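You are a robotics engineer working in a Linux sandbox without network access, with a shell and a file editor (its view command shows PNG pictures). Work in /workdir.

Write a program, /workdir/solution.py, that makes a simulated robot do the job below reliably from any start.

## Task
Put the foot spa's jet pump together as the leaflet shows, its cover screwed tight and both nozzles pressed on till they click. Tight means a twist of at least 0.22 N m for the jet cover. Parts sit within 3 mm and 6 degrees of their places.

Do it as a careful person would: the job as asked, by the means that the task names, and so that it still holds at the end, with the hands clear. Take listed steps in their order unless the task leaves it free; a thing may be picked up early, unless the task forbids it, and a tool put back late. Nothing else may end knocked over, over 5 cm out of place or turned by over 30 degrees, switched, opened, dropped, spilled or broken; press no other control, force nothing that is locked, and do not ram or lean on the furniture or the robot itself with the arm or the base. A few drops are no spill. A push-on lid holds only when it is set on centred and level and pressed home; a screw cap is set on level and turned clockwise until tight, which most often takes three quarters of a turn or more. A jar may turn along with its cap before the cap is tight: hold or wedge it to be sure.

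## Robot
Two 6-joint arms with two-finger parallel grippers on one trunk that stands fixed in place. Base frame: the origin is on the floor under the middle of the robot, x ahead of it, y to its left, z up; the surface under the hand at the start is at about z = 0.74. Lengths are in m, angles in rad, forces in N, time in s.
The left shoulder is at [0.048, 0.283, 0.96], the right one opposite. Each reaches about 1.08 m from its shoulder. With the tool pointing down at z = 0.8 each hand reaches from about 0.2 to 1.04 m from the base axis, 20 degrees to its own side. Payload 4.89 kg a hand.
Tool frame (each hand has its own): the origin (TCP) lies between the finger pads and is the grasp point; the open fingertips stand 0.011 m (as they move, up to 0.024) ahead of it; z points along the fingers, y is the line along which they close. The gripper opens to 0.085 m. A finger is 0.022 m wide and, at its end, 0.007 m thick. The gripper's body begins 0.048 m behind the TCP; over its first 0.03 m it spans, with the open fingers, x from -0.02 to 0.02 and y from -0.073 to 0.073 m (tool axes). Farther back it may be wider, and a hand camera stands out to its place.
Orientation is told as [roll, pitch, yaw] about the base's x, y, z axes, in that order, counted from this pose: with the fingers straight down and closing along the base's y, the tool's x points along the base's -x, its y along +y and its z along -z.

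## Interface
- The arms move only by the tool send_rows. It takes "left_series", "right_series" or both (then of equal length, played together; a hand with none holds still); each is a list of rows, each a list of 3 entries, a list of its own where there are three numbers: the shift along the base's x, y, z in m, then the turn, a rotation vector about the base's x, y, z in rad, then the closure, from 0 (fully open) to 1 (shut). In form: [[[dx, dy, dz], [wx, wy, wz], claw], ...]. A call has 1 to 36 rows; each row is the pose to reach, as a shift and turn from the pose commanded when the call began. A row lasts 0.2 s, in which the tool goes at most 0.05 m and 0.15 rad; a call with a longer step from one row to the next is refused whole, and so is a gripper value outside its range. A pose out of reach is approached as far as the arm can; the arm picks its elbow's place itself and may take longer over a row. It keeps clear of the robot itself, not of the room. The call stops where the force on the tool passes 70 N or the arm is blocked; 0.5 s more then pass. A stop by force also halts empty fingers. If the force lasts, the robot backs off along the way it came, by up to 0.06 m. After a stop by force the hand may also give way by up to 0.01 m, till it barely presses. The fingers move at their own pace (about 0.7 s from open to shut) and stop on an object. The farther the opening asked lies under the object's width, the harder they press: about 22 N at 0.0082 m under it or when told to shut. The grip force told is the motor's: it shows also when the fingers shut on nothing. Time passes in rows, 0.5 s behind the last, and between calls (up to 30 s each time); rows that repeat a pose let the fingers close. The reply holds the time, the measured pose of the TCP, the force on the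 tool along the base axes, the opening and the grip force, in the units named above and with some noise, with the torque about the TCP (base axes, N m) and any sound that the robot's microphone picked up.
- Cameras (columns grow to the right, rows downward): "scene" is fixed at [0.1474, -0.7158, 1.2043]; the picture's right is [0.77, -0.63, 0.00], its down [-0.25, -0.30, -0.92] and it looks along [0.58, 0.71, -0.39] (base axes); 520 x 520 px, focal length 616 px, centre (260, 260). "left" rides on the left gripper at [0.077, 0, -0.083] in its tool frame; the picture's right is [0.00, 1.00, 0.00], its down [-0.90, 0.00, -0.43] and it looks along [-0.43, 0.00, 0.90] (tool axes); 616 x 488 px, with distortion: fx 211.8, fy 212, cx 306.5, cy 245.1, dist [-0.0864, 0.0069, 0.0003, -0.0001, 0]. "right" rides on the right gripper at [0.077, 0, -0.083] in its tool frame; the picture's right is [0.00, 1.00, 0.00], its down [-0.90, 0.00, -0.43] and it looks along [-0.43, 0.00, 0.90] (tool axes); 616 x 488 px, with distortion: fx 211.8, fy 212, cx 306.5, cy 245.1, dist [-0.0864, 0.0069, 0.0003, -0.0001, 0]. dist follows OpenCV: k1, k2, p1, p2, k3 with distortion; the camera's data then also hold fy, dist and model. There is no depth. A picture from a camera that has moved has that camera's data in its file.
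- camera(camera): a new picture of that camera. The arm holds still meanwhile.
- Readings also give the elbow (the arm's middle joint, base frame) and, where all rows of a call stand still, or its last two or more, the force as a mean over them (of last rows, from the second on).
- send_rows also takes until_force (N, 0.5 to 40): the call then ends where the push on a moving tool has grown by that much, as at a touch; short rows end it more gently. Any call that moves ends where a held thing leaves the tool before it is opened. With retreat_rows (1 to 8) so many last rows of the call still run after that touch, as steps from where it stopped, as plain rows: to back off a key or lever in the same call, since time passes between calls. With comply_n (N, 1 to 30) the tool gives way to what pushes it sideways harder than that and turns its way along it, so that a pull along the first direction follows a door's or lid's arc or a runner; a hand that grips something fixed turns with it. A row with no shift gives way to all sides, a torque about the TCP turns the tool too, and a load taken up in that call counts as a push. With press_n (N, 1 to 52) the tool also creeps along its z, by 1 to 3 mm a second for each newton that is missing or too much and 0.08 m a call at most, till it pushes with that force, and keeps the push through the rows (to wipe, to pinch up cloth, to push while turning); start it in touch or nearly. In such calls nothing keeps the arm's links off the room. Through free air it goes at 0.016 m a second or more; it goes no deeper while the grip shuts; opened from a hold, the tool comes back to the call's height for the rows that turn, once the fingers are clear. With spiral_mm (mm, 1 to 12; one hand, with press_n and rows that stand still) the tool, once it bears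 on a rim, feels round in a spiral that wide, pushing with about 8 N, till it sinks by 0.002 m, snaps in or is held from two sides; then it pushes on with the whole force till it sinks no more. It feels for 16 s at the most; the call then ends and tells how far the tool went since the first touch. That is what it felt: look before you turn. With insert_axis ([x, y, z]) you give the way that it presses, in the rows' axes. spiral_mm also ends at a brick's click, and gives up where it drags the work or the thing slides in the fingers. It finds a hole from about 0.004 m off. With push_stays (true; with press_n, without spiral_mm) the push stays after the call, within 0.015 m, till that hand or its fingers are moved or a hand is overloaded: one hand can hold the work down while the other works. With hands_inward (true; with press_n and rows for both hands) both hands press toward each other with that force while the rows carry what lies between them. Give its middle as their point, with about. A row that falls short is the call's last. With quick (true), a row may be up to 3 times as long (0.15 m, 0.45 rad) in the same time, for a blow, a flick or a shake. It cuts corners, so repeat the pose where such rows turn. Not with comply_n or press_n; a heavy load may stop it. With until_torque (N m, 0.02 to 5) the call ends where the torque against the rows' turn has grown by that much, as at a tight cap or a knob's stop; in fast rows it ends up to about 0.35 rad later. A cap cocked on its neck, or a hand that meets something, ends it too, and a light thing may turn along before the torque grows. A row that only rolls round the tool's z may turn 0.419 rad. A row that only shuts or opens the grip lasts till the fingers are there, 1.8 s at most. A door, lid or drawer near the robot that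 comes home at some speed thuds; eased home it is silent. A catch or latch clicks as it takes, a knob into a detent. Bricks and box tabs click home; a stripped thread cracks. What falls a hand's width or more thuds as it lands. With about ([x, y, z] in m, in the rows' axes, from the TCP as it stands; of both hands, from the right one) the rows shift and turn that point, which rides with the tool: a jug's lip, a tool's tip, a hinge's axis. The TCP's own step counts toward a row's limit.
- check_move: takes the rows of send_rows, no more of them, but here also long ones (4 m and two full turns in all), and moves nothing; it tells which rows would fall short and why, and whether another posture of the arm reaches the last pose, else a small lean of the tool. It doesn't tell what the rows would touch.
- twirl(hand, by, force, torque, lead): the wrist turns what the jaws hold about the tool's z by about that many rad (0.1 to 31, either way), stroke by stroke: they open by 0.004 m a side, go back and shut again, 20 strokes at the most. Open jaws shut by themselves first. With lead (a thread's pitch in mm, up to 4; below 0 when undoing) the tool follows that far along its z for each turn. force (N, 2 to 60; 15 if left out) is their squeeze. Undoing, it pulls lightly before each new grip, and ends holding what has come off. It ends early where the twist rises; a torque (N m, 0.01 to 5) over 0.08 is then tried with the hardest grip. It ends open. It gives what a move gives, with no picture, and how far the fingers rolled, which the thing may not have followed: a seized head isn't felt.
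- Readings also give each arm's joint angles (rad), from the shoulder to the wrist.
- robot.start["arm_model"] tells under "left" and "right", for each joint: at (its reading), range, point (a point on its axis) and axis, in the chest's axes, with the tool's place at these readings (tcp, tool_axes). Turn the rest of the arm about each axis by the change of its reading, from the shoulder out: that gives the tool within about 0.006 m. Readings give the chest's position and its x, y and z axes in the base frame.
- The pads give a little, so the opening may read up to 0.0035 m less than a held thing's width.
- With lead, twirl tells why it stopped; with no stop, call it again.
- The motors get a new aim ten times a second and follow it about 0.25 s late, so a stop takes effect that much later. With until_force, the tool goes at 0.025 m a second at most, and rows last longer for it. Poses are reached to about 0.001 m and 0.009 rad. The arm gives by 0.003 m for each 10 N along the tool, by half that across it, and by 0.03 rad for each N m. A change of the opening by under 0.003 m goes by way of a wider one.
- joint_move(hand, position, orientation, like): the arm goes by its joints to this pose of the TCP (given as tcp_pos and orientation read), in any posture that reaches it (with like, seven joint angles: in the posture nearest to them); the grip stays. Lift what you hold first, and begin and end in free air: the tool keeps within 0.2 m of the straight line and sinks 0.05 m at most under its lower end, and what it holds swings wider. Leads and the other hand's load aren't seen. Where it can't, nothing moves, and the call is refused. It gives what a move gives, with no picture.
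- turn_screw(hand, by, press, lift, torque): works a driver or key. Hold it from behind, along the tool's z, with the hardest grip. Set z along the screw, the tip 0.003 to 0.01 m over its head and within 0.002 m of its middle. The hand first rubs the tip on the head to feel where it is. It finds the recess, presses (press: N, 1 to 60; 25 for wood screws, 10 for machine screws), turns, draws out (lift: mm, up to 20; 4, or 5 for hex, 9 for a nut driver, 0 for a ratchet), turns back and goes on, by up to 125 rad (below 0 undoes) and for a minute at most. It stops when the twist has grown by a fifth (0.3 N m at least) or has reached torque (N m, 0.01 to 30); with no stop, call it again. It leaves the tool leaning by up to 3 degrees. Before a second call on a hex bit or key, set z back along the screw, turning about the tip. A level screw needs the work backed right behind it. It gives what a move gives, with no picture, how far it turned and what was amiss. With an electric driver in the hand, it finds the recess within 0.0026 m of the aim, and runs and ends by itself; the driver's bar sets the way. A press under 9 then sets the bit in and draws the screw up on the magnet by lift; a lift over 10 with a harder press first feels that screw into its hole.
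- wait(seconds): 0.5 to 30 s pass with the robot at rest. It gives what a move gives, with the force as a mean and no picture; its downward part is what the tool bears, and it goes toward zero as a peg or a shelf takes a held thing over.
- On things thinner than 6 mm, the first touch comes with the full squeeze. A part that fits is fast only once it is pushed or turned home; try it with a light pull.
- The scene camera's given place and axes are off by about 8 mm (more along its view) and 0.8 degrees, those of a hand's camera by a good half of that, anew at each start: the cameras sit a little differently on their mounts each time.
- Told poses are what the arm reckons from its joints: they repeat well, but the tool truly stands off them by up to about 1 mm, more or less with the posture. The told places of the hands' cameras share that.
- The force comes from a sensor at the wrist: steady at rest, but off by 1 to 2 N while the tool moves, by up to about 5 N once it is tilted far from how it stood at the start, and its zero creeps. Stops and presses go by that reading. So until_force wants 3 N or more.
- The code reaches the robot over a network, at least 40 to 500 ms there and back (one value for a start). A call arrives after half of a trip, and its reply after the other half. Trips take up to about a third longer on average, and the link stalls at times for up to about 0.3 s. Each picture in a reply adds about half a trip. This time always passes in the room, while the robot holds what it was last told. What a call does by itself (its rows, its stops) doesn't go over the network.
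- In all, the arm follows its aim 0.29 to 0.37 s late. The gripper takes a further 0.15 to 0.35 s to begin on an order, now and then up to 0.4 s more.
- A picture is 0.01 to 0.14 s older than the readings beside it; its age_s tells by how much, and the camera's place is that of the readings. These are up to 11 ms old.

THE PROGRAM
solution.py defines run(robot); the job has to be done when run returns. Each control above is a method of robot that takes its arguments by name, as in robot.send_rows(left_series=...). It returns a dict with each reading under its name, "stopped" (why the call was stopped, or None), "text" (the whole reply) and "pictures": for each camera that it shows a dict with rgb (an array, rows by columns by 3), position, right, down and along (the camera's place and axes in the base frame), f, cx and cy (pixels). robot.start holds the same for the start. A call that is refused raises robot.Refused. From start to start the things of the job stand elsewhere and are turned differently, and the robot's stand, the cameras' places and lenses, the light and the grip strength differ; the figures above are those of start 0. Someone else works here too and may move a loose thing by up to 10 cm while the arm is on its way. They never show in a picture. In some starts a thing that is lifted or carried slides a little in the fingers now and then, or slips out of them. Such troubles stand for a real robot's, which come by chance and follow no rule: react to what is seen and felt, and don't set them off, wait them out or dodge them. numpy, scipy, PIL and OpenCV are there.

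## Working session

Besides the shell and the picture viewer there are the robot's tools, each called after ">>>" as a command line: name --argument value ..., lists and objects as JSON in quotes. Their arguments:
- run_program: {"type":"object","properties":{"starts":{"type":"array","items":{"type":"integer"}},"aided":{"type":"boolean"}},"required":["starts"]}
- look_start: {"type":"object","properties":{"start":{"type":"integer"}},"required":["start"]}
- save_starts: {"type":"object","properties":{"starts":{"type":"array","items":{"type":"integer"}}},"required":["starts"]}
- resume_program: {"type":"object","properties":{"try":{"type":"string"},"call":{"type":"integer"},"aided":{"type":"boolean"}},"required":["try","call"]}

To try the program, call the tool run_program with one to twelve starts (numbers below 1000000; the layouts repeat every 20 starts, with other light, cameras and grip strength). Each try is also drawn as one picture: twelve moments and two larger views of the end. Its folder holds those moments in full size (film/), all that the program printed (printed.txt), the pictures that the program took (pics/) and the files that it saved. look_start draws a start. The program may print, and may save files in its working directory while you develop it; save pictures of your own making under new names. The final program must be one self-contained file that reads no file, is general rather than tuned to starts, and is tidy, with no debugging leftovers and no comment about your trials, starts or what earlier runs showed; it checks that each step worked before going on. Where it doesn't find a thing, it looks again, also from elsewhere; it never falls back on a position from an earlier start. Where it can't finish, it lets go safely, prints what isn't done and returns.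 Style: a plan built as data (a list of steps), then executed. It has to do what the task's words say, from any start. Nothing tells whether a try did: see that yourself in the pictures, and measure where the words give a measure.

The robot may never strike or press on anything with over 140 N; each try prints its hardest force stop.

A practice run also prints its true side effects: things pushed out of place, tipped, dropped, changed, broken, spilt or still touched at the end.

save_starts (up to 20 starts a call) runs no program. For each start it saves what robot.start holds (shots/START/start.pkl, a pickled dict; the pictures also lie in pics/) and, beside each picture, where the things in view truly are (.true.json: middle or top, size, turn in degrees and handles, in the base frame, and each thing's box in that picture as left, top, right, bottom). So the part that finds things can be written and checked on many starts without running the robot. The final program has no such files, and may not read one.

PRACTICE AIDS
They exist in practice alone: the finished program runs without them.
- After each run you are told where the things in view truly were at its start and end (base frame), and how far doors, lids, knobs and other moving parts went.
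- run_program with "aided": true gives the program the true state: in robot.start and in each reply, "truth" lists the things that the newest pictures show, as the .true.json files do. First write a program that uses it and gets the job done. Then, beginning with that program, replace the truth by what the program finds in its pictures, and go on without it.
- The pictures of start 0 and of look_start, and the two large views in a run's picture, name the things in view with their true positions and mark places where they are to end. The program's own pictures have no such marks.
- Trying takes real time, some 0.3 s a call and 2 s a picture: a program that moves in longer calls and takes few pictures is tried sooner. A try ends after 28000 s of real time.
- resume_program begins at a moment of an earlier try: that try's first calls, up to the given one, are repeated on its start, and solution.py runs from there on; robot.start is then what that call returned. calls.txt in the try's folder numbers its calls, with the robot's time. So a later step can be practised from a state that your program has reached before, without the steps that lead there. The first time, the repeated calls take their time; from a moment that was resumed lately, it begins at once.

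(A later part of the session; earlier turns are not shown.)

```bash
cd /workdir && ls && cat mk.sh && wc -l src/*.py && cat src/a_vision.py
```

```text
mk.sh
my
pics
runs
shots
solution.py
src
src_bak1
start0
#!/bin/bash
cd /workdir; cat src/a_vision.py src/b_hand.py src/c_job.py "$@" > solution.py; python3 -m pyflakes solution.py 2>/dev/null; (cd /tmp && python3 -c "exec(open('/workdir/solution.py').read()); print('ok', len(FEELS))")
  603 src/a_vision.py
  177 src/b_hand.py
  730 src/c_job.py
  123 src/c_job0.py
   24 src/x_drop.py
   23 src/x_hull.py
   12 src/x_in.py
   24 src/x_off.py
   19 src/x_sab.py
   78 src/z_dev.py
 1813 total
"""Assembles the foot spa's jet pump as its leaflet shows.

Shaft, thrust bush, impeller and hair screen go into the housing, the cover is screwed on
tight, and a nozzle is snapped onto each of its spouts. The job is the list PLAN at the end.
"""
from contextlib import suppress
from dataclasses import dataclass, replace
from itertools import product
from typing import Callable

import cv2
import numpy as np
from scipy.ndimage import gaussian_filter1d
from scipy.optimize import least_squares
from scipy.spatial.transform import Rotation

MM = 0.001
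UP = np.array([0.0, 0.0, 1.0])


class Trouble(Exception):
    """A step did not go as it should; it may be tried again."""


class Stuck(Exception):
    """The job cannot go on."""


# ---------------------------------------------------------------- the bench and the kit

TABLE_Z = 0.740
BENCH = (0.24, 1.12, -0.66, 0.74)   # x and y limits of the area that is searched
RIM_Z = TABLE_Z + 0.107             # the housing's rim
FLOOR_Z = RIM_Z - 0.038             # and its floor
BORE = 0.0355                       # its inner radius
SPOUT_ARM = 0.036                   # from the cover's axis to a spout's
SPOUT_TOP = 0.021                   # above the cover's foot
PLATE = (0.065, 0.055)              # half sides of the plate on which the pump is bolted
LEAFLET_HALF, LEAFLET_DEPTH, LEAFLET_HEIGHT = 0.21, 0.14, 0.265


@dataclass(frozen=True)
class Edge:
    """A visible edge of a round thing. Lengths are in mm, from the middle of its foot."""
    span: str           # "all", "far" or "near" arc of a circle, or a cylinder's "sides"
    radius: float
    height: float
    channel: str        # see View.channel
    step: float         # how much higher the channel is inside the edge than outside
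    top: float = 0.0    # where "sides" end


@dataclass(frozen=True)
class Part:
    name: str
    height: float
    radius: float
    width: float        # where it is gripped
    grip: float         # how far the fingertips then are above its foot
    catch: float        # z of its foot where it may catch on its way home
    seat: float         # z of its foot once it is set in place
    home: float         # the same after a push
    edges: tuple


SHAFT = Part("shaft", 0.038, 0.004, 0.008, 0.024, FLOOR_Z, FLOOR_Z - 0.010, FLOOR_Z - 0.010,
             (Edge("far", 4.1, 37.3, "blue", -0.3), Edge("sides", 4.4, 15, "blue", -0.3, 36)))
BUSH = Part("bush", 0.009, 0.010, 0.020, 0.0025, RIM_Z - 0.010, FLOOR_Z, FLOOR_Z,
            (Edge("far", 9.7, 9, "red", 0.5), Edge("all", 3.9, 9.5, "red", -0.3),
             Edge("sides", 9.7, 2, "red", 0.4, 9)))
IMPELLER = Part("impeller", 0.022, 0.026, 0.018, 0.0155, RIM_Z - 0.010, RIM_Z - 0.029, RIM_Z - 0.029,
                (Edge("far", 25.7, 6.7, "blue", 0.3), Edge("near", 25.6, 4, "blue", 0.25),
                 Edge("all", 3.9, 22, "blue", -0.2)))
SCREEN = Part("screen", 0.017, 0.0395, 0.014, 0.006, RIM_Z, RIM_Z - 0.006, RIM_Z - 0.006,
              (Edge("all", 39, 3, "grey", 0.08), Edge("far", 6.7, 17, "light", -0.25),
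               Edge("sides", 6.8, 6, "light", -0.25, 16)))
COVER = Part("cover", 0.028, 0.049, 0.040, 0.017, RIM_Z, RIM_Z - 0.0033, RIM_Z - 0.0033,
             (Edge("far", 48.7, 11.7, "grey", 0.1), Edge("near", 49, 10, "grey", 0.1)))
NOZZLE = Part("nozzle", 0.018, 0.009, 0.015, 0.0105, RIM_Z + 0.014, RIM_Z + 0.009, RIM_Z + 0.004,
              (Edge("far", 7.5, 17.7, "light", -0.35), Edge("sides", 7.5, 11, "light", -0.3, 18),
               Edge("all", 2.6, 18.3, "light", -0.1)))
COVER_TIGHT_Z = RIM_Z - 0.008       # of the cover's foot
BARE_SHAFT_EDGES = (Edge("far", 4.1, 37.3, "grey", 0.1), Edge("sides", 4.2, 8, "grey", 0.1, 36))
RIM_EDGES = (Edge("far", 43.7, 0, "cream", 0.12), Edge("all", 39.8, 0, "light", -0.15))
MOUTH_EDGES = (Edge("all", 2.7, 0, "light", -0.15),)

# ---------------------------------------------------------------- pictures

CHANNELS = {"light": (1 / 3, 1 / 3, 1 / 3), "red": (1, -1, 0), "blue": (-1, 0, 1),
            "grey": (0.5, -1, 0.5), "cream": (1, -0.25, -0.75)}


def unit(v):
    return v / np.maximum(np.linalg.norm(v, axis=-1, keepdims=True), 1e-12)


def at(xy, z):
    return np.array([xy[0], xy[1], z], float)


def heading(angle):
    return np.stack([np.cos(angle), np.sin(angle), np.zeros_like(angle, float)], -1)


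def around(count):
    return np.arange(count) * 2 * np.pi / count


def wrap(angle, period=2 * np.pi):
    return (angle + period / 2) % period - period / 2


def apart(a, b):
    """Level distance."""
    return np.linalg.norm(np.asarray(a)[..., :2] - np.asarray(b)[..., :2], axis=-1)


def pose(yaw, lean=0.0):
    """A turn from upright; lean tips the top backwards, which for a hand is towards its camera."""
    return Rotation.from_euler("yz", [-lean, yaw])


def post_distance(posts, points):
    """From each point to the nearest post, an upright cylinder (x, y, top, radius); below 0 inside."""
    beside, above = apart(points[:, None], posts) - posts[:, 3], points[:, 2:] - posts[:, 2]
    inside = np.minimum(np.maximum(beside, above), 0)
    return (np.hypot(np.maximum(beside, 0), np.maximum(above, 0)) + inside).min(1)


def first_hit(posts, eye, points):
    """The z at which the line of sight through each point first meets a post; 0 if it meets none."""
    slopes, hit = (points - eye) / (points - eye)[:, 2:], np.zeros(len(points))
    for z in np.arange(TABLE_Z, eye[2], 0.006):
        if (tall := posts[posts[:, 2] > z]).size:
            hit[post_distance(tall, eye + slopes * (z - eye[2])) < 0.002] = z
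    return hit


def tip_length(gap):
    """How far the fingertips stand ahead of the TCP."""
    return np.sqrt(0.057 ** 2 - (gap / 2 - 0.0055) ** 2) - 0.0329


class View:
    """A hand camera's picture. The mount is the camera's offset from the TCP and its turn."""

    def __init__(self, picture, tcp, turn, gap, mount):
        self.told_axes = np.stack([picture[k] for k in ("right", "down", "along")], 1)
        self.tcp, self.turn, self.gap = np.array(tcp), turn, gap
        self.focal = np.array([picture["f"], picture.get("fy", picture["f"])])
        self.middle = np.array([picture["cx"], picture["cy"]])
        self.dist = np.array(picture.get("dist", np.zeros(5)), float)
        self.set_mount(mount)
        rgb = cv2.GaussianBlur(np.asarray(picture["rgb"], np.float32), (0, 0), 0.6)
        self.colour = rgb / self._table_colour(rgb)

    def set_mount(self, mount):
        self.eye = self.tcp + self.told_axes @ mount[:3]
        self.axes = self.told_axes @ Rotation.from_rotvec(mount[3:]).as_matrix()

    def _table_colour(self, rgb):
        x, y = np.meshgrid(np.arange(0.35, 0.95, 0.01), self.eye[1] + np.arange(-0.35, 0.35, 0.01))
        seen = self.sample(rgb, np.stack([x, y, np.full_like(x, TABLE_Z)], -1)).reshape(-1, 3)
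        seen = seen[np.isfinite(seen).all(1)]
        if len(seen) < 100:
            seen = rgb[::8, ::8].reshape(-1, 3)
        green = seen[:, 1] - (seen[:, 0] + seen[:, 2]) / 2
        return np.maximum(np.median(seen[green >= np.percentile(green, 50)], 0), 5)

    def channel(self, name):
        """A mix of the colours, in which the table is 1 for "light" and 0 for the others."""
        return self.colour @ np.array(CHANNELS[name], np.float32)

    def least(self, mixes):
        """The least of several mixes (red, green, blue, constant)."""
        mixes = np.array(mixes, np.float32)
        return (self.colour @ mixes[:, :3].T + mixes[:, 3]).min(2)

    def bare_table(self):
        """1 where the picture has the table's tint, 0 where it has not."""
        light = self.channel("light")
        tint = np.maximum(abs(self.channel("grey")), abs(self.channel("blue")) / 2) / (light + 0.02)
        return np.clip((0.15 - tint) / 0.06, 0, 1) * (light > 0.4)

    def project(self, points):
        p = (points - self.eye) @ self.axes
        depth = np.maximum(p[..., 2], 1e-6)
        x, y = p[..., 0] / depth, p[..., 1] / depth
        k1, k2, p1, p2, k3 = self.dist
        r2 = np.minimum(x * x + y * y, 9.0)
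        gain = 1 + r2 * (k1 + r2 * (k2 + r2 * k3))
        bent = np.stack([x * gain + 2 * p1 * x * y + p2 * (r2 + 2 * x * x),
                         y * gain + 2 * p2 * x * y + p1 * (r2 + 2 * y * y)], -1)
        return np.clip(self.middle + self.focal * bent, -5000, 5000)

    def hidden(self, points):
        """Whether the camera's own gripper is in the way of these points."""
        axes = self.turn.as_matrix()
        eye, rays = (self.eye - self.tcp) @ axes, (points - self.eye) @ axes
        cross = eye + rays * (-0.012 - eye[0]) / np.maximum(rays[..., :1], 1e-6)
        beside = 1.35 * abs(cross[..., 1]) > self.gap / 2 - 0.005
        return (cross[..., 2] > -tip_length(self.gap) - 0.003) & (beside | (cross[..., 2] > 0.035))

    @staticmethod
    def lookup(image, pixels):
        """The image at a 2-D array of pixels; NaN outside it."""
        return cv2.remap(image, pixels.astype(np.float32), None, cv2.INTER_LINEAR,
                         borderValue=(np.nan,) * 3)

    def sample(self, image, points):
        return self.lookup(image, self.project(points))


# ---------------------------------------------------------------- finding things roughly

MAP_STEP = 0.002


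@dataclass(frozen=True)
class Patch:
    """How a thing shows from afar: the least of its colour mixes steps between two radii (mm)."""
    mixes: tuple
    step: float
    inner: float
    outer: float
    height: float


BLUE = ((-1, 0, 1, 0),)
RED = ((1, -1, 0, 0), (1, 0, -1, 0))
CREAM = ((1, 0, -1, 0), (0, 1, 0, 0))
GREY = ((1.5, -1.5, 0, 0), (0, -1, 1, 0))
BLACK = ((-1, 0, 0, 1), (0, -1, 0, 1), (0, 0, -1, 1))
WHITE = ((1, 0, 0, -0.9), (0, 0, 1, -0.9), (2, -2, 0, 0), (0, -2, 2, 0))
PATCHES = {
    "housing": Patch(CREAM, 0.12, 34, 58, 88),
    "block": Patch(BLUE, 0.25, 28.5, 47, 14),
    "shaft": Patch(WHITE, 0.2, 12, 29, 5),
    "bush": Patch(RED, 0.35, 6, 17, 6),
    "impeller": Patch(BLUE, 0.25, 20, 30, 7),
    "screen": Patch(GREY, 0.06, 34, 45, 2),
    "cover": Patch(GREY, 0.08, 44, 56, 8),
    "nozzle": Patch(BLACK, 0.45, 3, 17, 14),
}


def shifted(chart, offsets):
    """A chart of the bench, read at each of these offsets (mm)."""
    shifts = np.rint(np.asarray(offsets)[:, :2] * MM / MAP_STEP).astype(int)
    pad, (rows, columns) = abs(shifts).max(), chart.shape
    chart = np.pad(chart, pad, constant_values=np.nan)
    return np.stack([chart[i:i + rows, j:j + columns] for i, j in pad + shifts])


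def disc_score(patch, values, table):
    inner, outer = patch.inner * heading(around(24)), patch.outer * heading(around(24))
    steps = np.clip(shifted(values, inner) - shifted(values, outer), 0, 1)
    steps *= 0.4 + 0.6 * shifted(table, outer)
    return cv2.GaussianBlur(np.nan_to_num(steps).mean(0), (0, 0), 1.0)


def bar_score(patch, values, table):
    inner = np.array([(x * patch.inner, 0, 0) for x in (-1, -0.5, 0, 0.5, 1)])
    outer = np.vstack([inner + (0, 10, 0), inner - (0, 10, 0), (patch.outer, 0, 0), (-patch.outer, 0, 0)])
    values = np.clip(cv2.GaussianBlur(values, (0, 0), 0.7), 0, 1)
    steps = [(shifted(values, turn.apply(inner)).min(0) - shifted(values, turn.apply(outer)).max(0))
             * (0.5 + 0.5 * shifted(table, turn.apply(outer)).mean(0)) for turn in map(pose, around(16) / 2)]
    return np.nan_to_num(steps).max(0)


def spot(view, name):
    """Places on the bench that look like this thing, as (score, xy), the best first."""
    patch = PATCHES[name]
    x, y = np.meshgrid(np.arange(*BENCH[:2], MAP_STEP), np.arange(*BENCH[2:], MAP_STEP), indexing="ij")
    points = np.stack([x, y, np.full_like(x, TABLE_Z + patch.height * MM)], -1)
    pixels = view.project(points)
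    pixels[view.hidden(points) | (apart(points, view.eye) > 1.7 * (view.eye[2] - TABLE_Z))] = -9
    values, table = (view.lookup(image, pixels) for image in (view.least(patch.mixes), view.bare_table()))
    score, found = (bar_score if name == "shaft" else disc_score)(patch, values / patch.step, table), []
    while len(found) < 5 and score.max() > 0.3:
        best = points[np.unravel_index(score.argmax(), score.shape)]
        found.append((float(score.max()), best[:2]))
        score[apart(points, best) < patch.outer * MM] = 0
    return found


# ---------------------------------------------------------------- measuring things closely

class Outline:
    """Points on a round thing's visible edges, relative to the middle of its foot."""

    def __init__(self, view, edges, foot, axis=UP):
        self.view = view
        self.images = {e.channel: view.channel(e.channel) for e in edges}
        sight = foot - view.eye
        away = sight - axis * (sight @ axis) + 1e-9
        reach = np.linalg.norm(away)
        away = away / reach
        across = np.cross(axis, away)
        points, normals, owners = [], [], []
        for index, edge in enumerate(edges):
            radius = edge.radius * MM
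            limb = np.arccos(-min(1.0, radius / reach))     # where the wall turns into view
            if edge.span == "sides":
                heights = np.tile(np.arange(edge.height, edge.top, 1.2), 2)
                angles = np.repeat([limb, -limb], len(heights) // 2)
            else:
                angles = wrap(around(int(np.clip(6 * edge.radius, 24, 96))))
                if edge.span != "all":
                    angles = angles[(abs(angles) <= limb) == (edge.span == "far")]
                heights = np.full(len(angles), edge.height)
            outward = np.outer(np.cos(angles), away) + np.outer(np.sin(angles), across)
            points.append(radius * outward + np.outer(heights * MM, axis))
            normals.append(outward)
            owners += [index] * len(angles)
        self.points, self.normals = np.vstack(points), np.vstack(normals)
        self.owners = np.array(owners)
        self.steps = np.array([edges[i].step for i in owners])
        self.channels = np.array([edges[i].channel for i in owners])
        along = np.where(np.array([edges[i].span == "sides" for i in owners])[:, None],
                         axis, np.cross(axis, self.normals))
        pixels = view.project(foot + self.points)
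        tangent = unit(view.project(foot + self.points + along * 1e-4) - pixels)
        self.outward = tangent[:, ::-1] * [1, -1]           # the edges' normals in the picture
        moved = view.project(foot + self.points + self.normals * 1e-4) - pixels
        self.outward *= np.sign((moved * self.outward).sum(1))[:, None]

    def _values(self, pixels):
        """Each point's own channel at its row of pixels, in units of its step."""
        values = np.zeros(pixels.shape[:2])
        for name, image in self.images.items():
            rows = self.channels == name
            if rows.any():
                values[rows] = self.view.lookup(image, pixels[rows])
        return values / self.steps[:, None]

    def match(self, feet):
        """How well (up to 1) the edges show for each of these places."""
        pixels = self.view.project(self.points[:, None] + feet[None])
        out = 1.5 * self.outward[:, None]
        steps = self._values(pixels - out) - self._values(pixels + out)
        return np.nan_to_num(np.tanh(1.5 * steps)).mean(0)

    def trace(self, points, width):
        """Finds the edges within so many pixels of these points; returns the share found."""
        offsets = np.arange(-width - 1, width + 1.01, 0.25)
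        pixels = self.view.project(points)
        values = self._values(pixels[:, None] + offsets[:, None] * self.outward[:, None])
        slope = np.nan_to_num(-4 * gaussian_filter1d(values, 2.0, axis=1, order=1, mode="nearest"))
        rows, k = np.arange(len(points)), slope[:, 4:-4].argmax(1) + 4
        before, peak, after = slope[rows, k - 1], slope[rows, k], slope[rows, k + 1]
        self.found = (peak >= before) & (peak >= after) & (peak > 0.1)
        shift = offsets[k] + 0.125 * (before - after) / np.minimum(before - 2 * peak + after, -1e-9)
        self.traced = pixels + np.where(self.found, shift, 0)[:, None] * self.outward
        return self.found.mean()

    def misses(self, points):
        """Pixels by which these points lie outside the traced edges."""
        return ((self.view.project(points) - self.traced) * self.outward).sum(1)[self.found]

    def agreement(self, points):
        return (abs(self.misses(points)) < 0.8).sum() / len(points)


def grid(*spans):
    """All shifts within the (half width, step) given for x, y and z."""
    axes = [np.arange(-half, half + step / 2, step) for half, step in spans]
    return np.stack(np.meshgrid(*axes), -1).reshape(-1, 3)


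def measure(view, edges, foot, within, rise=0.0):
    """Fits an upright thing near this place; its height is free only if rise is given.

    Returns the middle of its foot and the share of its outline that agrees.
    """
    step = np.linalg.norm(foot - view.eye) / view.focal[0] * 1.3
    feet = foot + grid((within, step), (within, step), (rise, 0.003))
    foot = feet[Outline(view, edges, foot).match(feet).argmax()]
    outline = Outline(view, edges, foot)
    free = np.eye(3)[:3 if rise else 2] * MM
    for width in (2.5, 1.5):
        if outline.trace(foot + outline.points, width) < 0.2:
            return foot, 0.0
        fit = least_squares(lambda q: outline.misses(foot + q @ free + outline.points),
                            np.zeros(len(free)), loss="soft_l1", f_scale=0.5)
        foot = foot + fit.x @ free
    return foot, outline.agreement(foot + outline.points)


def fit_housing(views, rims, mount):
    """Fits the camera's mount and the housing's axis to its rim, seen near `rims` in each view."""
    outlines = [Outline(view, RIM_EDGES, rim) for view, rim in zip(views, rims)]
    for outline, rim in zip(outlines, rims):
        outline.trace(rim + outline.points, 2.0)
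    start = at(np.mean(rims, 0), RIM_Z)

    def rim_points(q, outline):
        outline.view.set_mount(mount + q[:6] * MM)
        wider = q[8:][outline.owners, None] * MM * outline.normals
        return start + at(q[6:8] * MM, 0) + outline.points + wider

    def misses(q):
        expected = np.r_[q[:3] / 8, q[3:6] / 12, q[8:] / 0.1]
        return np.concatenate([o.misses(rim_points(q, o)) for o in outlines] + [expected])

    q = least_squares(misses, np.zeros(10)).x
    for outline in outlines:
        outline.trace(rim_points(q, outline), 1.5)
    q = least_squares(misses, q, loss="soft_l1", f_scale=0.3).x
    agreement = min(o.agreement(rim_points(q, o)) for o in outlines)
    return mount + q[:6] * MM, start[:2] + q[6:8] * MM, agreement


def find_spouts(view, foot):
    """The middle between the spouts of a cover with its foot near here, and their line's direction."""
    light, arms = view.channel("light"), SPOUT_ARM + np.arange(-6, 6.1, 0.75) * MM
    places = (foot + UP * SPOUT_TOP + arms[:, None, None] * heading(around(300))).reshape(-1, 3)

    def ring(radius):
        return np.nan_to_num(view.sample(light, places[:, None] + radius * MM * heading(around(12))))

    dark = np.sort(ring(3.8), 1)[:, :6].mean(1) - ring(1.2).mean(1)
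    best = np.argsort(-dark)[:400]
    fitting = abs(apart(places[best, None], places[best]) - 2 * SPOUT_ARM) < 0.002
    pairs = np.where(fitting, np.minimum.outer(dark[best], dark[best]) + np.add.outer(dark[best], dark[best]), -9)
    mouths = places[best[list(np.unravel_index(pairs.argmax(), pairs.shape))]]
    (a, a_agrees), (b, b_agrees) = (measure(view, MOUTH_EDGES, mouth, 0.002) for mouth in mouths)
    if min(a_agrees, b_agrees) < 0.5 or abs(apart(a, b) - 2 * SPOUT_ARM) > 0.004:
        raise Trouble("the cover's spouts were not made out")
    return (a + b) / 2, np.arctan2(a[1] - b[1], a[0] - b[0])


def rise_across(view, channel, lines, normals, step):
    """How clearly (up to 1) the channel rises along the normals, for each line of points."""
    image = view.channel(channel)
    rise = view.sample(image, lines + normals) - view.sample(image, lines - normals)
    return np.nan_to_num(np.tanh(rise / step) * ~view.hidden(lines)).mean(1)


def plate_yaw(view, housing):
    """The direction of the long side of the pump's plate."""
    yaws, score = np.arange(0, np.pi, 0.01)[:, None], 0
    for k in range(4):
        out, along = heading(yaws + k * np.pi / 2), heading(yaws + (k + 1) * np.pi / 2)
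        side = out * PLATE[k % 2] + along * np.linspace(-1, 1, 30)[:, None] * PLATE[1 - k % 2]
        score += rise_across(view, "grey", at(housing, TABLE_Z + 0.003) + side, -0.003 * out, 0.06)
    return yaws[score.argmax(), 0]


def leaflet_face(view, housing):
    """Points all over the face of the leaflet that leans behind the pump; none if it is not seen."""
    yaws, distances = np.meshgrid(np.arange(-0.5, 0.5, 0.02), np.arange(0.1, 0.4, 0.004))
    backs = heading(yaws.reshape(-1, 1))
    feet = at(housing, TABLE_Z) + distances.reshape(-1, 1, 1) * backs
    lines = feet + np.arange(-0.4, 0.4, 0.01)[:, None] * np.cross(UP, backs)
    score = rise_across(view, "cream", lines, 0.005 * backs, 0.08)
    if score.max() < 0.08:
        return np.zeros((0, 3))
    line, back = lines[score.argmax()], backs[score.argmax(), 0]
    paper = rise_across(view, "cream", line[:, None], 0.005 * back, 0.04) - 0.3 * ~view.hidden(line)
    count = round(2 * LEAFLET_HALF / 0.01) + 1
    covered = np.convolve(paper, np.ones(count), "valid")
    firsts = np.flatnonzero(covered > covered.max() - 1)
    foot = line[firsts[0]:firsts[-1] + count:2]
    slope = LEAFLET_DEPTH * back + LEAFLET_HEIGHT * UP
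    return (foot[:, None] + np.linspace(0, 1, 14)[:, None] * slope).reshape(-1, 3)


# ---------------------------------------------------------------- telling how a fallen part lies

@dataclass(frozen=True)
class Shape:
    """A part as a stack of drums. Lengths are in mm and angles in degrees."""
    mixes: tuple        # its colour, as in Patch
    step: float
    drums: tuple        # (radius, bottom, top, darkness), from the foot up
    tilts: tuple        # at which it comes to rest
    hold: float         # how far from its foot it is gripped when it has fallen over
    steady: float       # the tilt from which it settles on its foot

    @property
    def length(self):
        return self.drums[-1][2] * MM

    def depth(self, tilt):
        """How far it reaches below the middle of its foot at this tilt (rad)."""
        return MM * max(radius * abs(np.sin(tilt)) - height * np.cos(tilt)
                        for radius, *ends, _ in self.drums for height in ends)


SHAPES = {
    "shaft": Shape(WHITE, 0.2, ((4, 0, 38, 0),), (0, 60, 90), 27, 0),
    "bush": Shape(RED, 0.35, ((4, 0, 0, 1), (10, 0, 9, 0), (4, 9, 9, 1)), (0, 90), 12, 30),
    "impeller": Shape(BLUE, 0.25, ((4, 0, 0, 1), (26, 0, 6, 0), (17, 6, 12, 0), (9, 12, 22, 0), (4, 22, 22, 1)),
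                      (0, 90, 135, 180), 3, 55),
    "screen": Shape(GREY, 0.06, ((39.5, 0, 3, 0), (7, 3, 17, 0.5)), (0, 157, 180), 1.5, 60),
    "cover": Shape(GREY, 0.08, ((49, 0, 12, 0), (20, 12, 28, 0)), (0, 151, 180), 6, 60),
    "nozzle": Shape(GREY, 0.06, ((5, 0, 0, 1), (9, 0, 10, 0), (7.5, 10, 18, 1)), (0, 90, 180), 13, 20),
}


class Silhouette:
    """What several views show round a place, to be compared with a shape drawn there.

    Clutter are the known things as posts; where they show, the shape's colour means little.
    """

    def __init__(self, views, shape, middle, half, clutter):
        self.shape, self.blur, self.samples = shape, max(0.002, half / 16), []
        seen, weights = [], []
        for view in views:
            sight = unit(middle - view.eye)
            across = unit(np.cross(sight, view.axes[:, 0]))
            axes = np.array([across, np.cross(sight, across), sight])
            points = middle + grid((half, half / 20), (half, half / 20), (0, 1)) @ axes
            dark = np.clip((0.65 - view.colour.max(2)) / 0.2, 0, any(drum[3] for drum in shape.drums))
            own = np.clip(view.least(shape.mixes) / shape.step, dark, 1)
            values = np.vstack([view.sample(image, points[None]) for image in (own, dark)]).T
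            hit = first_hit(clutter, view.eye, points)
            clear = np.isfinite(values).all(1) & ~view.hidden(points) & (hit < middle[2] + 0.02)
            self.samples.append((view.eye, sight, unit(points - view.eye)[clear]))
            seen.append(values[clear])
            weights.append(np.where(hit[clear] > 0, 0.2, 1))
        self.seen, self.weights = np.vstack(seen), np.concatenate(weights)

    def draw(self, middles, axis, margin=0.0):
        """What the views would show with the shape's middle at each of these places."""
        layers = []
        for eye, sight, rays in self.samples:
            across = unit(np.cross(rays, axis + 1e-6))
            along = np.cross(across, rays)
            feet = middles - axis * self.shape.length / 2 - eye
            u, v, sine, cosine = feet @ along.T, abs(feet @ across.T), along @ axis, abs(rays @ axis)
            drawn = np.zeros(u.shape + (2,))
            for radius, bottom, top, dark in self.shape.drums[::-1 if sight @ axis > 0 else 1]:
                radius = radius * MM + margin
                half = (top - bottom) * MM / 2 * sine + margin * (1 - cosine)
                half = half + cosine * np.sqrt(np.maximum(radius ** 2 - v ** 2, 0))
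                inside = np.minimum(radius - v, half - abs(u + (top + bottom) * MM / 2 * sine))
                drawn += np.clip(inside / self.blur + 0.5, 0, 1)[..., None] * ((1, dark) - drawn)
            layers.append(drawn)
        return np.concatenate(layers, 1)

    def misses(self, middles, axis):
        lacking = self.draw(middles, axis) - self.seen
        return np.maximum(lacking, lacking * self.weights[:, None]).reshape(len(middles), -1)

    def contrast(self, middle, axis):
        """By how much (up to 1) its colour shows more within the shape than round it."""
        body, wider, widest = (self.draw(middle[None], axis, m)[0, :, 0] for m in (0, 0.002, 0.007))
        own, border = self.seen[:, 0], widest - wider
        return body @ own / (body.sum() + 1) - border @ (own * self.weights) / (border.sum() + 1)


def resting_pose(views, part, xy, clutter):
    """Fits a part that may lie any way; returns its foot, yaw, tilt and contrast."""
    shape, size = SHAPES[part.name], max(part.radius, part.height / 2)
    silhouette = Silhouette(views, shape, at(xy, TABLE_Z + 0.012), size + 0.022, clutter)
    shifts = grid((0.016, 0.004), (0.016, 0.004), (0, 1))
    if part is SHAFT:
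        shifts = grid((0.024, 0.006), (0.024, 0.006), (0.009, 0.018)) + 0.009 * UP
    fits = []
    for tilt in np.radians(shape.tilts):
        middles = at(xy, TABLE_Z + shape.depth(tilt) + shape.length / 2 * np.cos(tilt)) + shifts
        turns = [pose(yaw, tilt) for yaw in around(16 if np.sin(tilt) > 0.01 else 1)]
        errors = np.array([(silhouette.misses(middles, turn.apply(UP)) ** 2).sum(1) for turn in turns])
        i, j = np.unravel_index(errors.argmin(), errors.shape)

        def placed(q, middle=middles[j], turn=turns[i]):
            return middle + q[:3] * MM, turn.apply(unit(at(q[3:] * MM / size, 1)))

        def misses(q, tilt=tilt, placed=placed):
            middle, axis = placed(q)
            unlikely = (0.3 * q[2], 10 * (np.arccos(axis[2]) - tilt))
            return np.r_[silhouette.misses(middle[None], axis)[0], unlikely]

        fit = least_squares(misses, np.full(5, 0.1), max_nfev=30)
        fits.append((fit.cost, *placed(fit.x)))
    _, middle, axis = min(fits, key=lambda fit: fit[0])
    return (middle - axis * shape.length / 2, np.arctan2(-axis[1], -axis[0]), np.arccos(axis[2]),
            silhouette.contrast(middle, axis))


def stray_mask(view, part):
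    """Where the picture has the look that this part has in the pump's shade, from 0 to 1."""
    light = cv2.GaussianBlur(view.channel("light"), (0, 0), 1.0) + 0.02
    if part is SHAFT:
        level = cv2.morphologyEx(light, cv2.MORPH_TOPHAT, np.ones((19, 19))) / light / 0.12
    elif part is NOZZLE:
        level = 1 + (0.45 - light) / 0.15
    else:
        level = view.least(SHAPES[part.name].mixes) / light / 0.5
    return np.clip(level - 0.5, 0, 1)


def stray_footprint(views, part, places, heights):
    """Of these places those that a stray part covers, and the z at which the views agree on that."""
    masks = [stray_mask(view, part) for view in views]
    points = places + heights[:, None, None] * UP
    covered = np.nan_to_num([view.sample(mask, points) for view, mask in zip(views, masks)]).min(0)
    level = covered.sum(1).argmax()
    places = places[covered[level] > 0.5]
    return places[(apart(places[:, None], places) < 0.004).sum(1) > 10], heights[level]
```

```bash
cd /workdir && cat src/b_hand.py
```

```text
# ---------------------------------------------------------------- the arms

FULL_GAP = 0.085
EMPTY_GAP = 0.003                   # fingers that shut further hold nothing
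FINGER_HALF = 0.011
FINGER_SECTION = MM * np.array([(x, y, 0) for y, half in ((0, 11), (7, 11), (13, 7))
                                for x in np.linspace(-half, half, 5)])
MAX_STRETCH = 0.985
TRUNK_X = 0.17                      # the wrists stay ahead of this
MAX_TWIST = 2.9                     # of a wrist, either way
TRAVEL_Z = RIM_Z + 0.075            # a TCP height at which anything held clears the housing
# Balls (x, y, z, radius) that wrap a hand pointing straight down, and its camera, from the TCP.
BODY = np.array([(0, 0, 0.070, 0.030), (0, 0, 0.105, 0.042), (0, 0, 0.170, 0.048), (0, 0, 0.240, 0.060),
                 (0.030, 0, 0.092, 0.024), (-0.080, 0, 0.088, 0.027)])


def hull(gap):
    """The balls of BODY and those round the fingers."""
    tip = 0.006 - tip_length(gap)
    finger = np.array([(0.006, gap / 2 + 0.004, tip, 0.006), (-0.006, gap / 2 + 0.004, tip, 0.006),
                       (0, gap / 2 + 0.004, tip + 0.018, 0.012), (0, gap / 2 + 0.012, tip + 0.042, 0.018),
                       (0, gap / 8 + 0.040, 0.060, 0.024)])
    return np.vstack([BODY, finger, finger * [1, -1, 1, 1]])


@dataclass
class Load:
    """A part in a hand."""
    part: Part
    foot: np.ndarray    # from the TCP, with the hand straight down
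    lean: float         # of the hand, when the part is upright
    yaw: float          # of the part, less the hand's


class Hand:
    """One arm. It keeps track of the commanded pose, from which all rows are counted."""

    def __init__(self, robot, side):
        self.robot, self.side = robot, side
        self.read(robot.start)
        self.aim, self.turn = self.pos, self.measured_turn
        self.claw = 1 - min(1.0, self.gap / FULL_GAP)
        self.load = None
        self.mount = None           # of its camera, see View
        self.housing = None         # the housing's axis as this arm reckons it
        self.z_error = 0.0          # by how much it reckons heights too high there
        self.rest = np.array([0.48, 0.63 if side == "left" else -0.63, 1.05])
        model = robot.start["arm_model"][side]
        joints, axes = np.array(model["point"]), np.array(model["axis"])
        self.shoulder = joints[0] + robot.start["chest position"]
        self.length = sum(np.linalg.norm(np.cross(joints[b] - joints[a], axes[1]))
                          for a, b in ((1, 3), (3, 4)))
        self.offset = (joints[6] - joints[0]) @ axes[1]
        self.wrist = abs((joints[6] - joints[4]) @ axes[5])
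        self.tool = abs((model["tcp"] - joints[5]) @ axes[6])

    def read(self, reply):
        self.reply = reply
        self.pos = np.array(reply[f"{self.side}_tcp_pos"])
        self.measured_turn = Rotation.from_euler("xyz", reply[f"{self.side}_orientation"])
        self.gap = reply[f"{self.side}_finger_gap"]
        self.force = np.array(reply[f"{self.side}_wrist_force"])
        self.twist = reply[f"{self.side}_moment"][2]
        return reply

    @property
    def yaw(self):
        return self.turn.as_euler("xyz")[2]

    def bearing(self, place):
        """The yaw at which the wrist is in the middle of its range there."""
        x, y = np.asarray(place)[:2] - self.shoulder[:2]
        return np.arctan2(y, x) - np.arcsin(np.clip(self.offset / np.hypot(x, y), -1, 1))

    def level(self, place, yaw):
        """The hand straight down with this yaw or the opposite one, whichever suits the wrist there."""
        bearing = self.bearing(place)
        return pose(bearing + wrap(yaw - bearing, np.pi))

    def links(self, pos, turn):
        """Where the wrist's bend and the forearm's end are at this pose."""
        back = turn.apply(UP)
        wrist = pos + back * self.tool
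        across = heading(self.bearing(wrist) + np.pi / 2)
        bend = wrist - unit(np.cross(across, back)) * self.wrist
        return np.array([bend, bend - across * self.offset])

    def stretch(self, pos, turn):
        """How far the arm is stretched at this pose; 1 is a straight elbow."""
        return np.linalg.norm(self.links(pos, turn)[1] - self.shoulder) / self.length

    def room(self, posts, pos, turn, gap):
        """How near hand and wrist come at this pose to trunk, table or posts (x, y, top, radius)."""
        balls = hull(gap)
        middles = np.vstack([self.links(pos, turn), pos + turn.apply(balls[:, :3])])
        radii = np.r_[0.075, 0.075, balls[:, 3]]
        return min((middles[:, 0] - radii).min() - TRUNK_X,
                   (middles[:, 2] - radii)[:2 + len(BODY)].min() - TABLE_Z,
                   (post_distance(posts, middles) - radii).min())

    def in_reach(self, pos, turn):
        """This place, drawn towards the shoulder as far as it has to be."""
        inward = unit(at(self.shoulder - pos, 0))
        while self.stretch(pos, turn) > MAX_STRETCH:
            pos = pos + 0.002 * inward
        return pos

    def slide(self, pos, turn, shares, **options):
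        """Sends rows at these shares of the way to a pose; returns why they stopped, if so."""
        shift, swing = pos - self.aim, (turn * self.turn.inv()).as_rotvec()
        return self.play(shift, swing, shares, **options)

    def play(self, shift, swing, shares, **options):
        rows = [[(shift * s).tolist(), (swing * s).tolist(), float(self.claw)] for s in shares]
        stopped = self.read(self.robot.send_rows(**{f"{self.side}_series": rows}, **options))["stopped"]
        share = 1.0
        if stopped:
            shares = np.linspace(0, 1, 2001)[:, None]
            turns = Rotation.from_rotvec(shares * swing) * self.turn * self.measured_turn.inv()
            off = np.linalg.norm(self.aim + shares * shift - self.pos, axis=1)
            share = shares[np.hypot(off, 0.1 * turns.magnitude()).argmin(), 0]
        self.aim = self.aim + share * shift
        self.turn = Rotation.from_rotvec(share * swing) * self.turn
        short = "out of reach" in self.reply["text"]
        if short or "now the measured one" in (stopped or ""):
            self.aim, self.turn = self.pos, self.measured_turn
        if self.load and (self.gap < EMPTY_GAP or "left the tool" in (stopped or "")):
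            self.load = None
            raise Trouble("it slipped out of the fingers")
        if short:
            raise Trouble(f"the {self.side} arm does not reach that far")
        return stopped

    def move(self, pos, turn=None, gap=None, speed=0.22):
        """Goes straight through free air, starting and ending gently."""
        turn = self.turn if turn is None else turn
        if gap is not None:
            self.claw = 1 - gap / FULL_GAP
        angle = (turn * self.turn.inv()).magnitude()
        yaws = [self.bearing(p) + wrap(t.as_euler("xyz")[2] - self.bearing(p))
                for p, t in ((self.aim, self.turn), (pos, turn))]
        steps = max(np.linalg.norm(pos - self.aim) / (0.2 * speed), angle / 0.14)
        if steps > 30 or abs(yaws[1] - yaws[0]) > 2.5:
            self.move((self.aim + pos) / 2, pose(np.mean(yaws) - yaws[0]) * self.turn, speed=speed)
            return self.move(pos, turn, speed=speed)
        pace = np.r_[0.5, np.ones(int(steps)), 0.5, 0.15]
        stopped = self.slide(pos, turn, np.cumsum(pace) / pace.sum())
        if stopped or np.linalg.norm(self.pos - self.aim) > 0.004:
            self.aim, self.turn = self.pos, self.measured_turn
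            raise Trouble(f"the {self.side} arm did not get where it was sent ({stopped})")

    def lower(self, pos, force=4.0, step=0.002):
        """Feels its way to a place; returns whether it touched something on the way."""
        count = int(np.clip(np.ceil(np.linalg.norm(pos - self.aim) / step), 1, 36))
        return bool(self.slide(pos, self.turn, np.arange(1, count + 1) / count, until_force=force))

    def travel(self, pos, turn, gap=None):
        """Goes over everything on the bench to a pose."""
        height = max(TRAVEL_Z, pos[2])
        if self.aim[2] < TRAVEL_Z - 0.001:
            self.move(self.in_reach(at(self.aim, TRAVEL_Z), self.turn))
        self.move(self.in_reach(at(pos, height), turn), turn, gap)
        if pos[2] < height:
            self.move(pos)

    def set_gap(self, gap):
        self.claw, self.load = 1 - min(gap / FULL_GAP, 1), None
        self.slide(self.aim, self.turn, [0])

    def look(self):
        picture = self.robot.camera(camera=self.side)["pictures"][self.side]
        if self.mount is None:
            offset = np.asarray(picture["position"]) - self.pos
            self.mount = np.r_[[offset @ picture[k] for k in ("right", "down", "along")], 0, 0, 0]
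        return View(picture, self.pos, self.turn, self.gap, self.mount)
```

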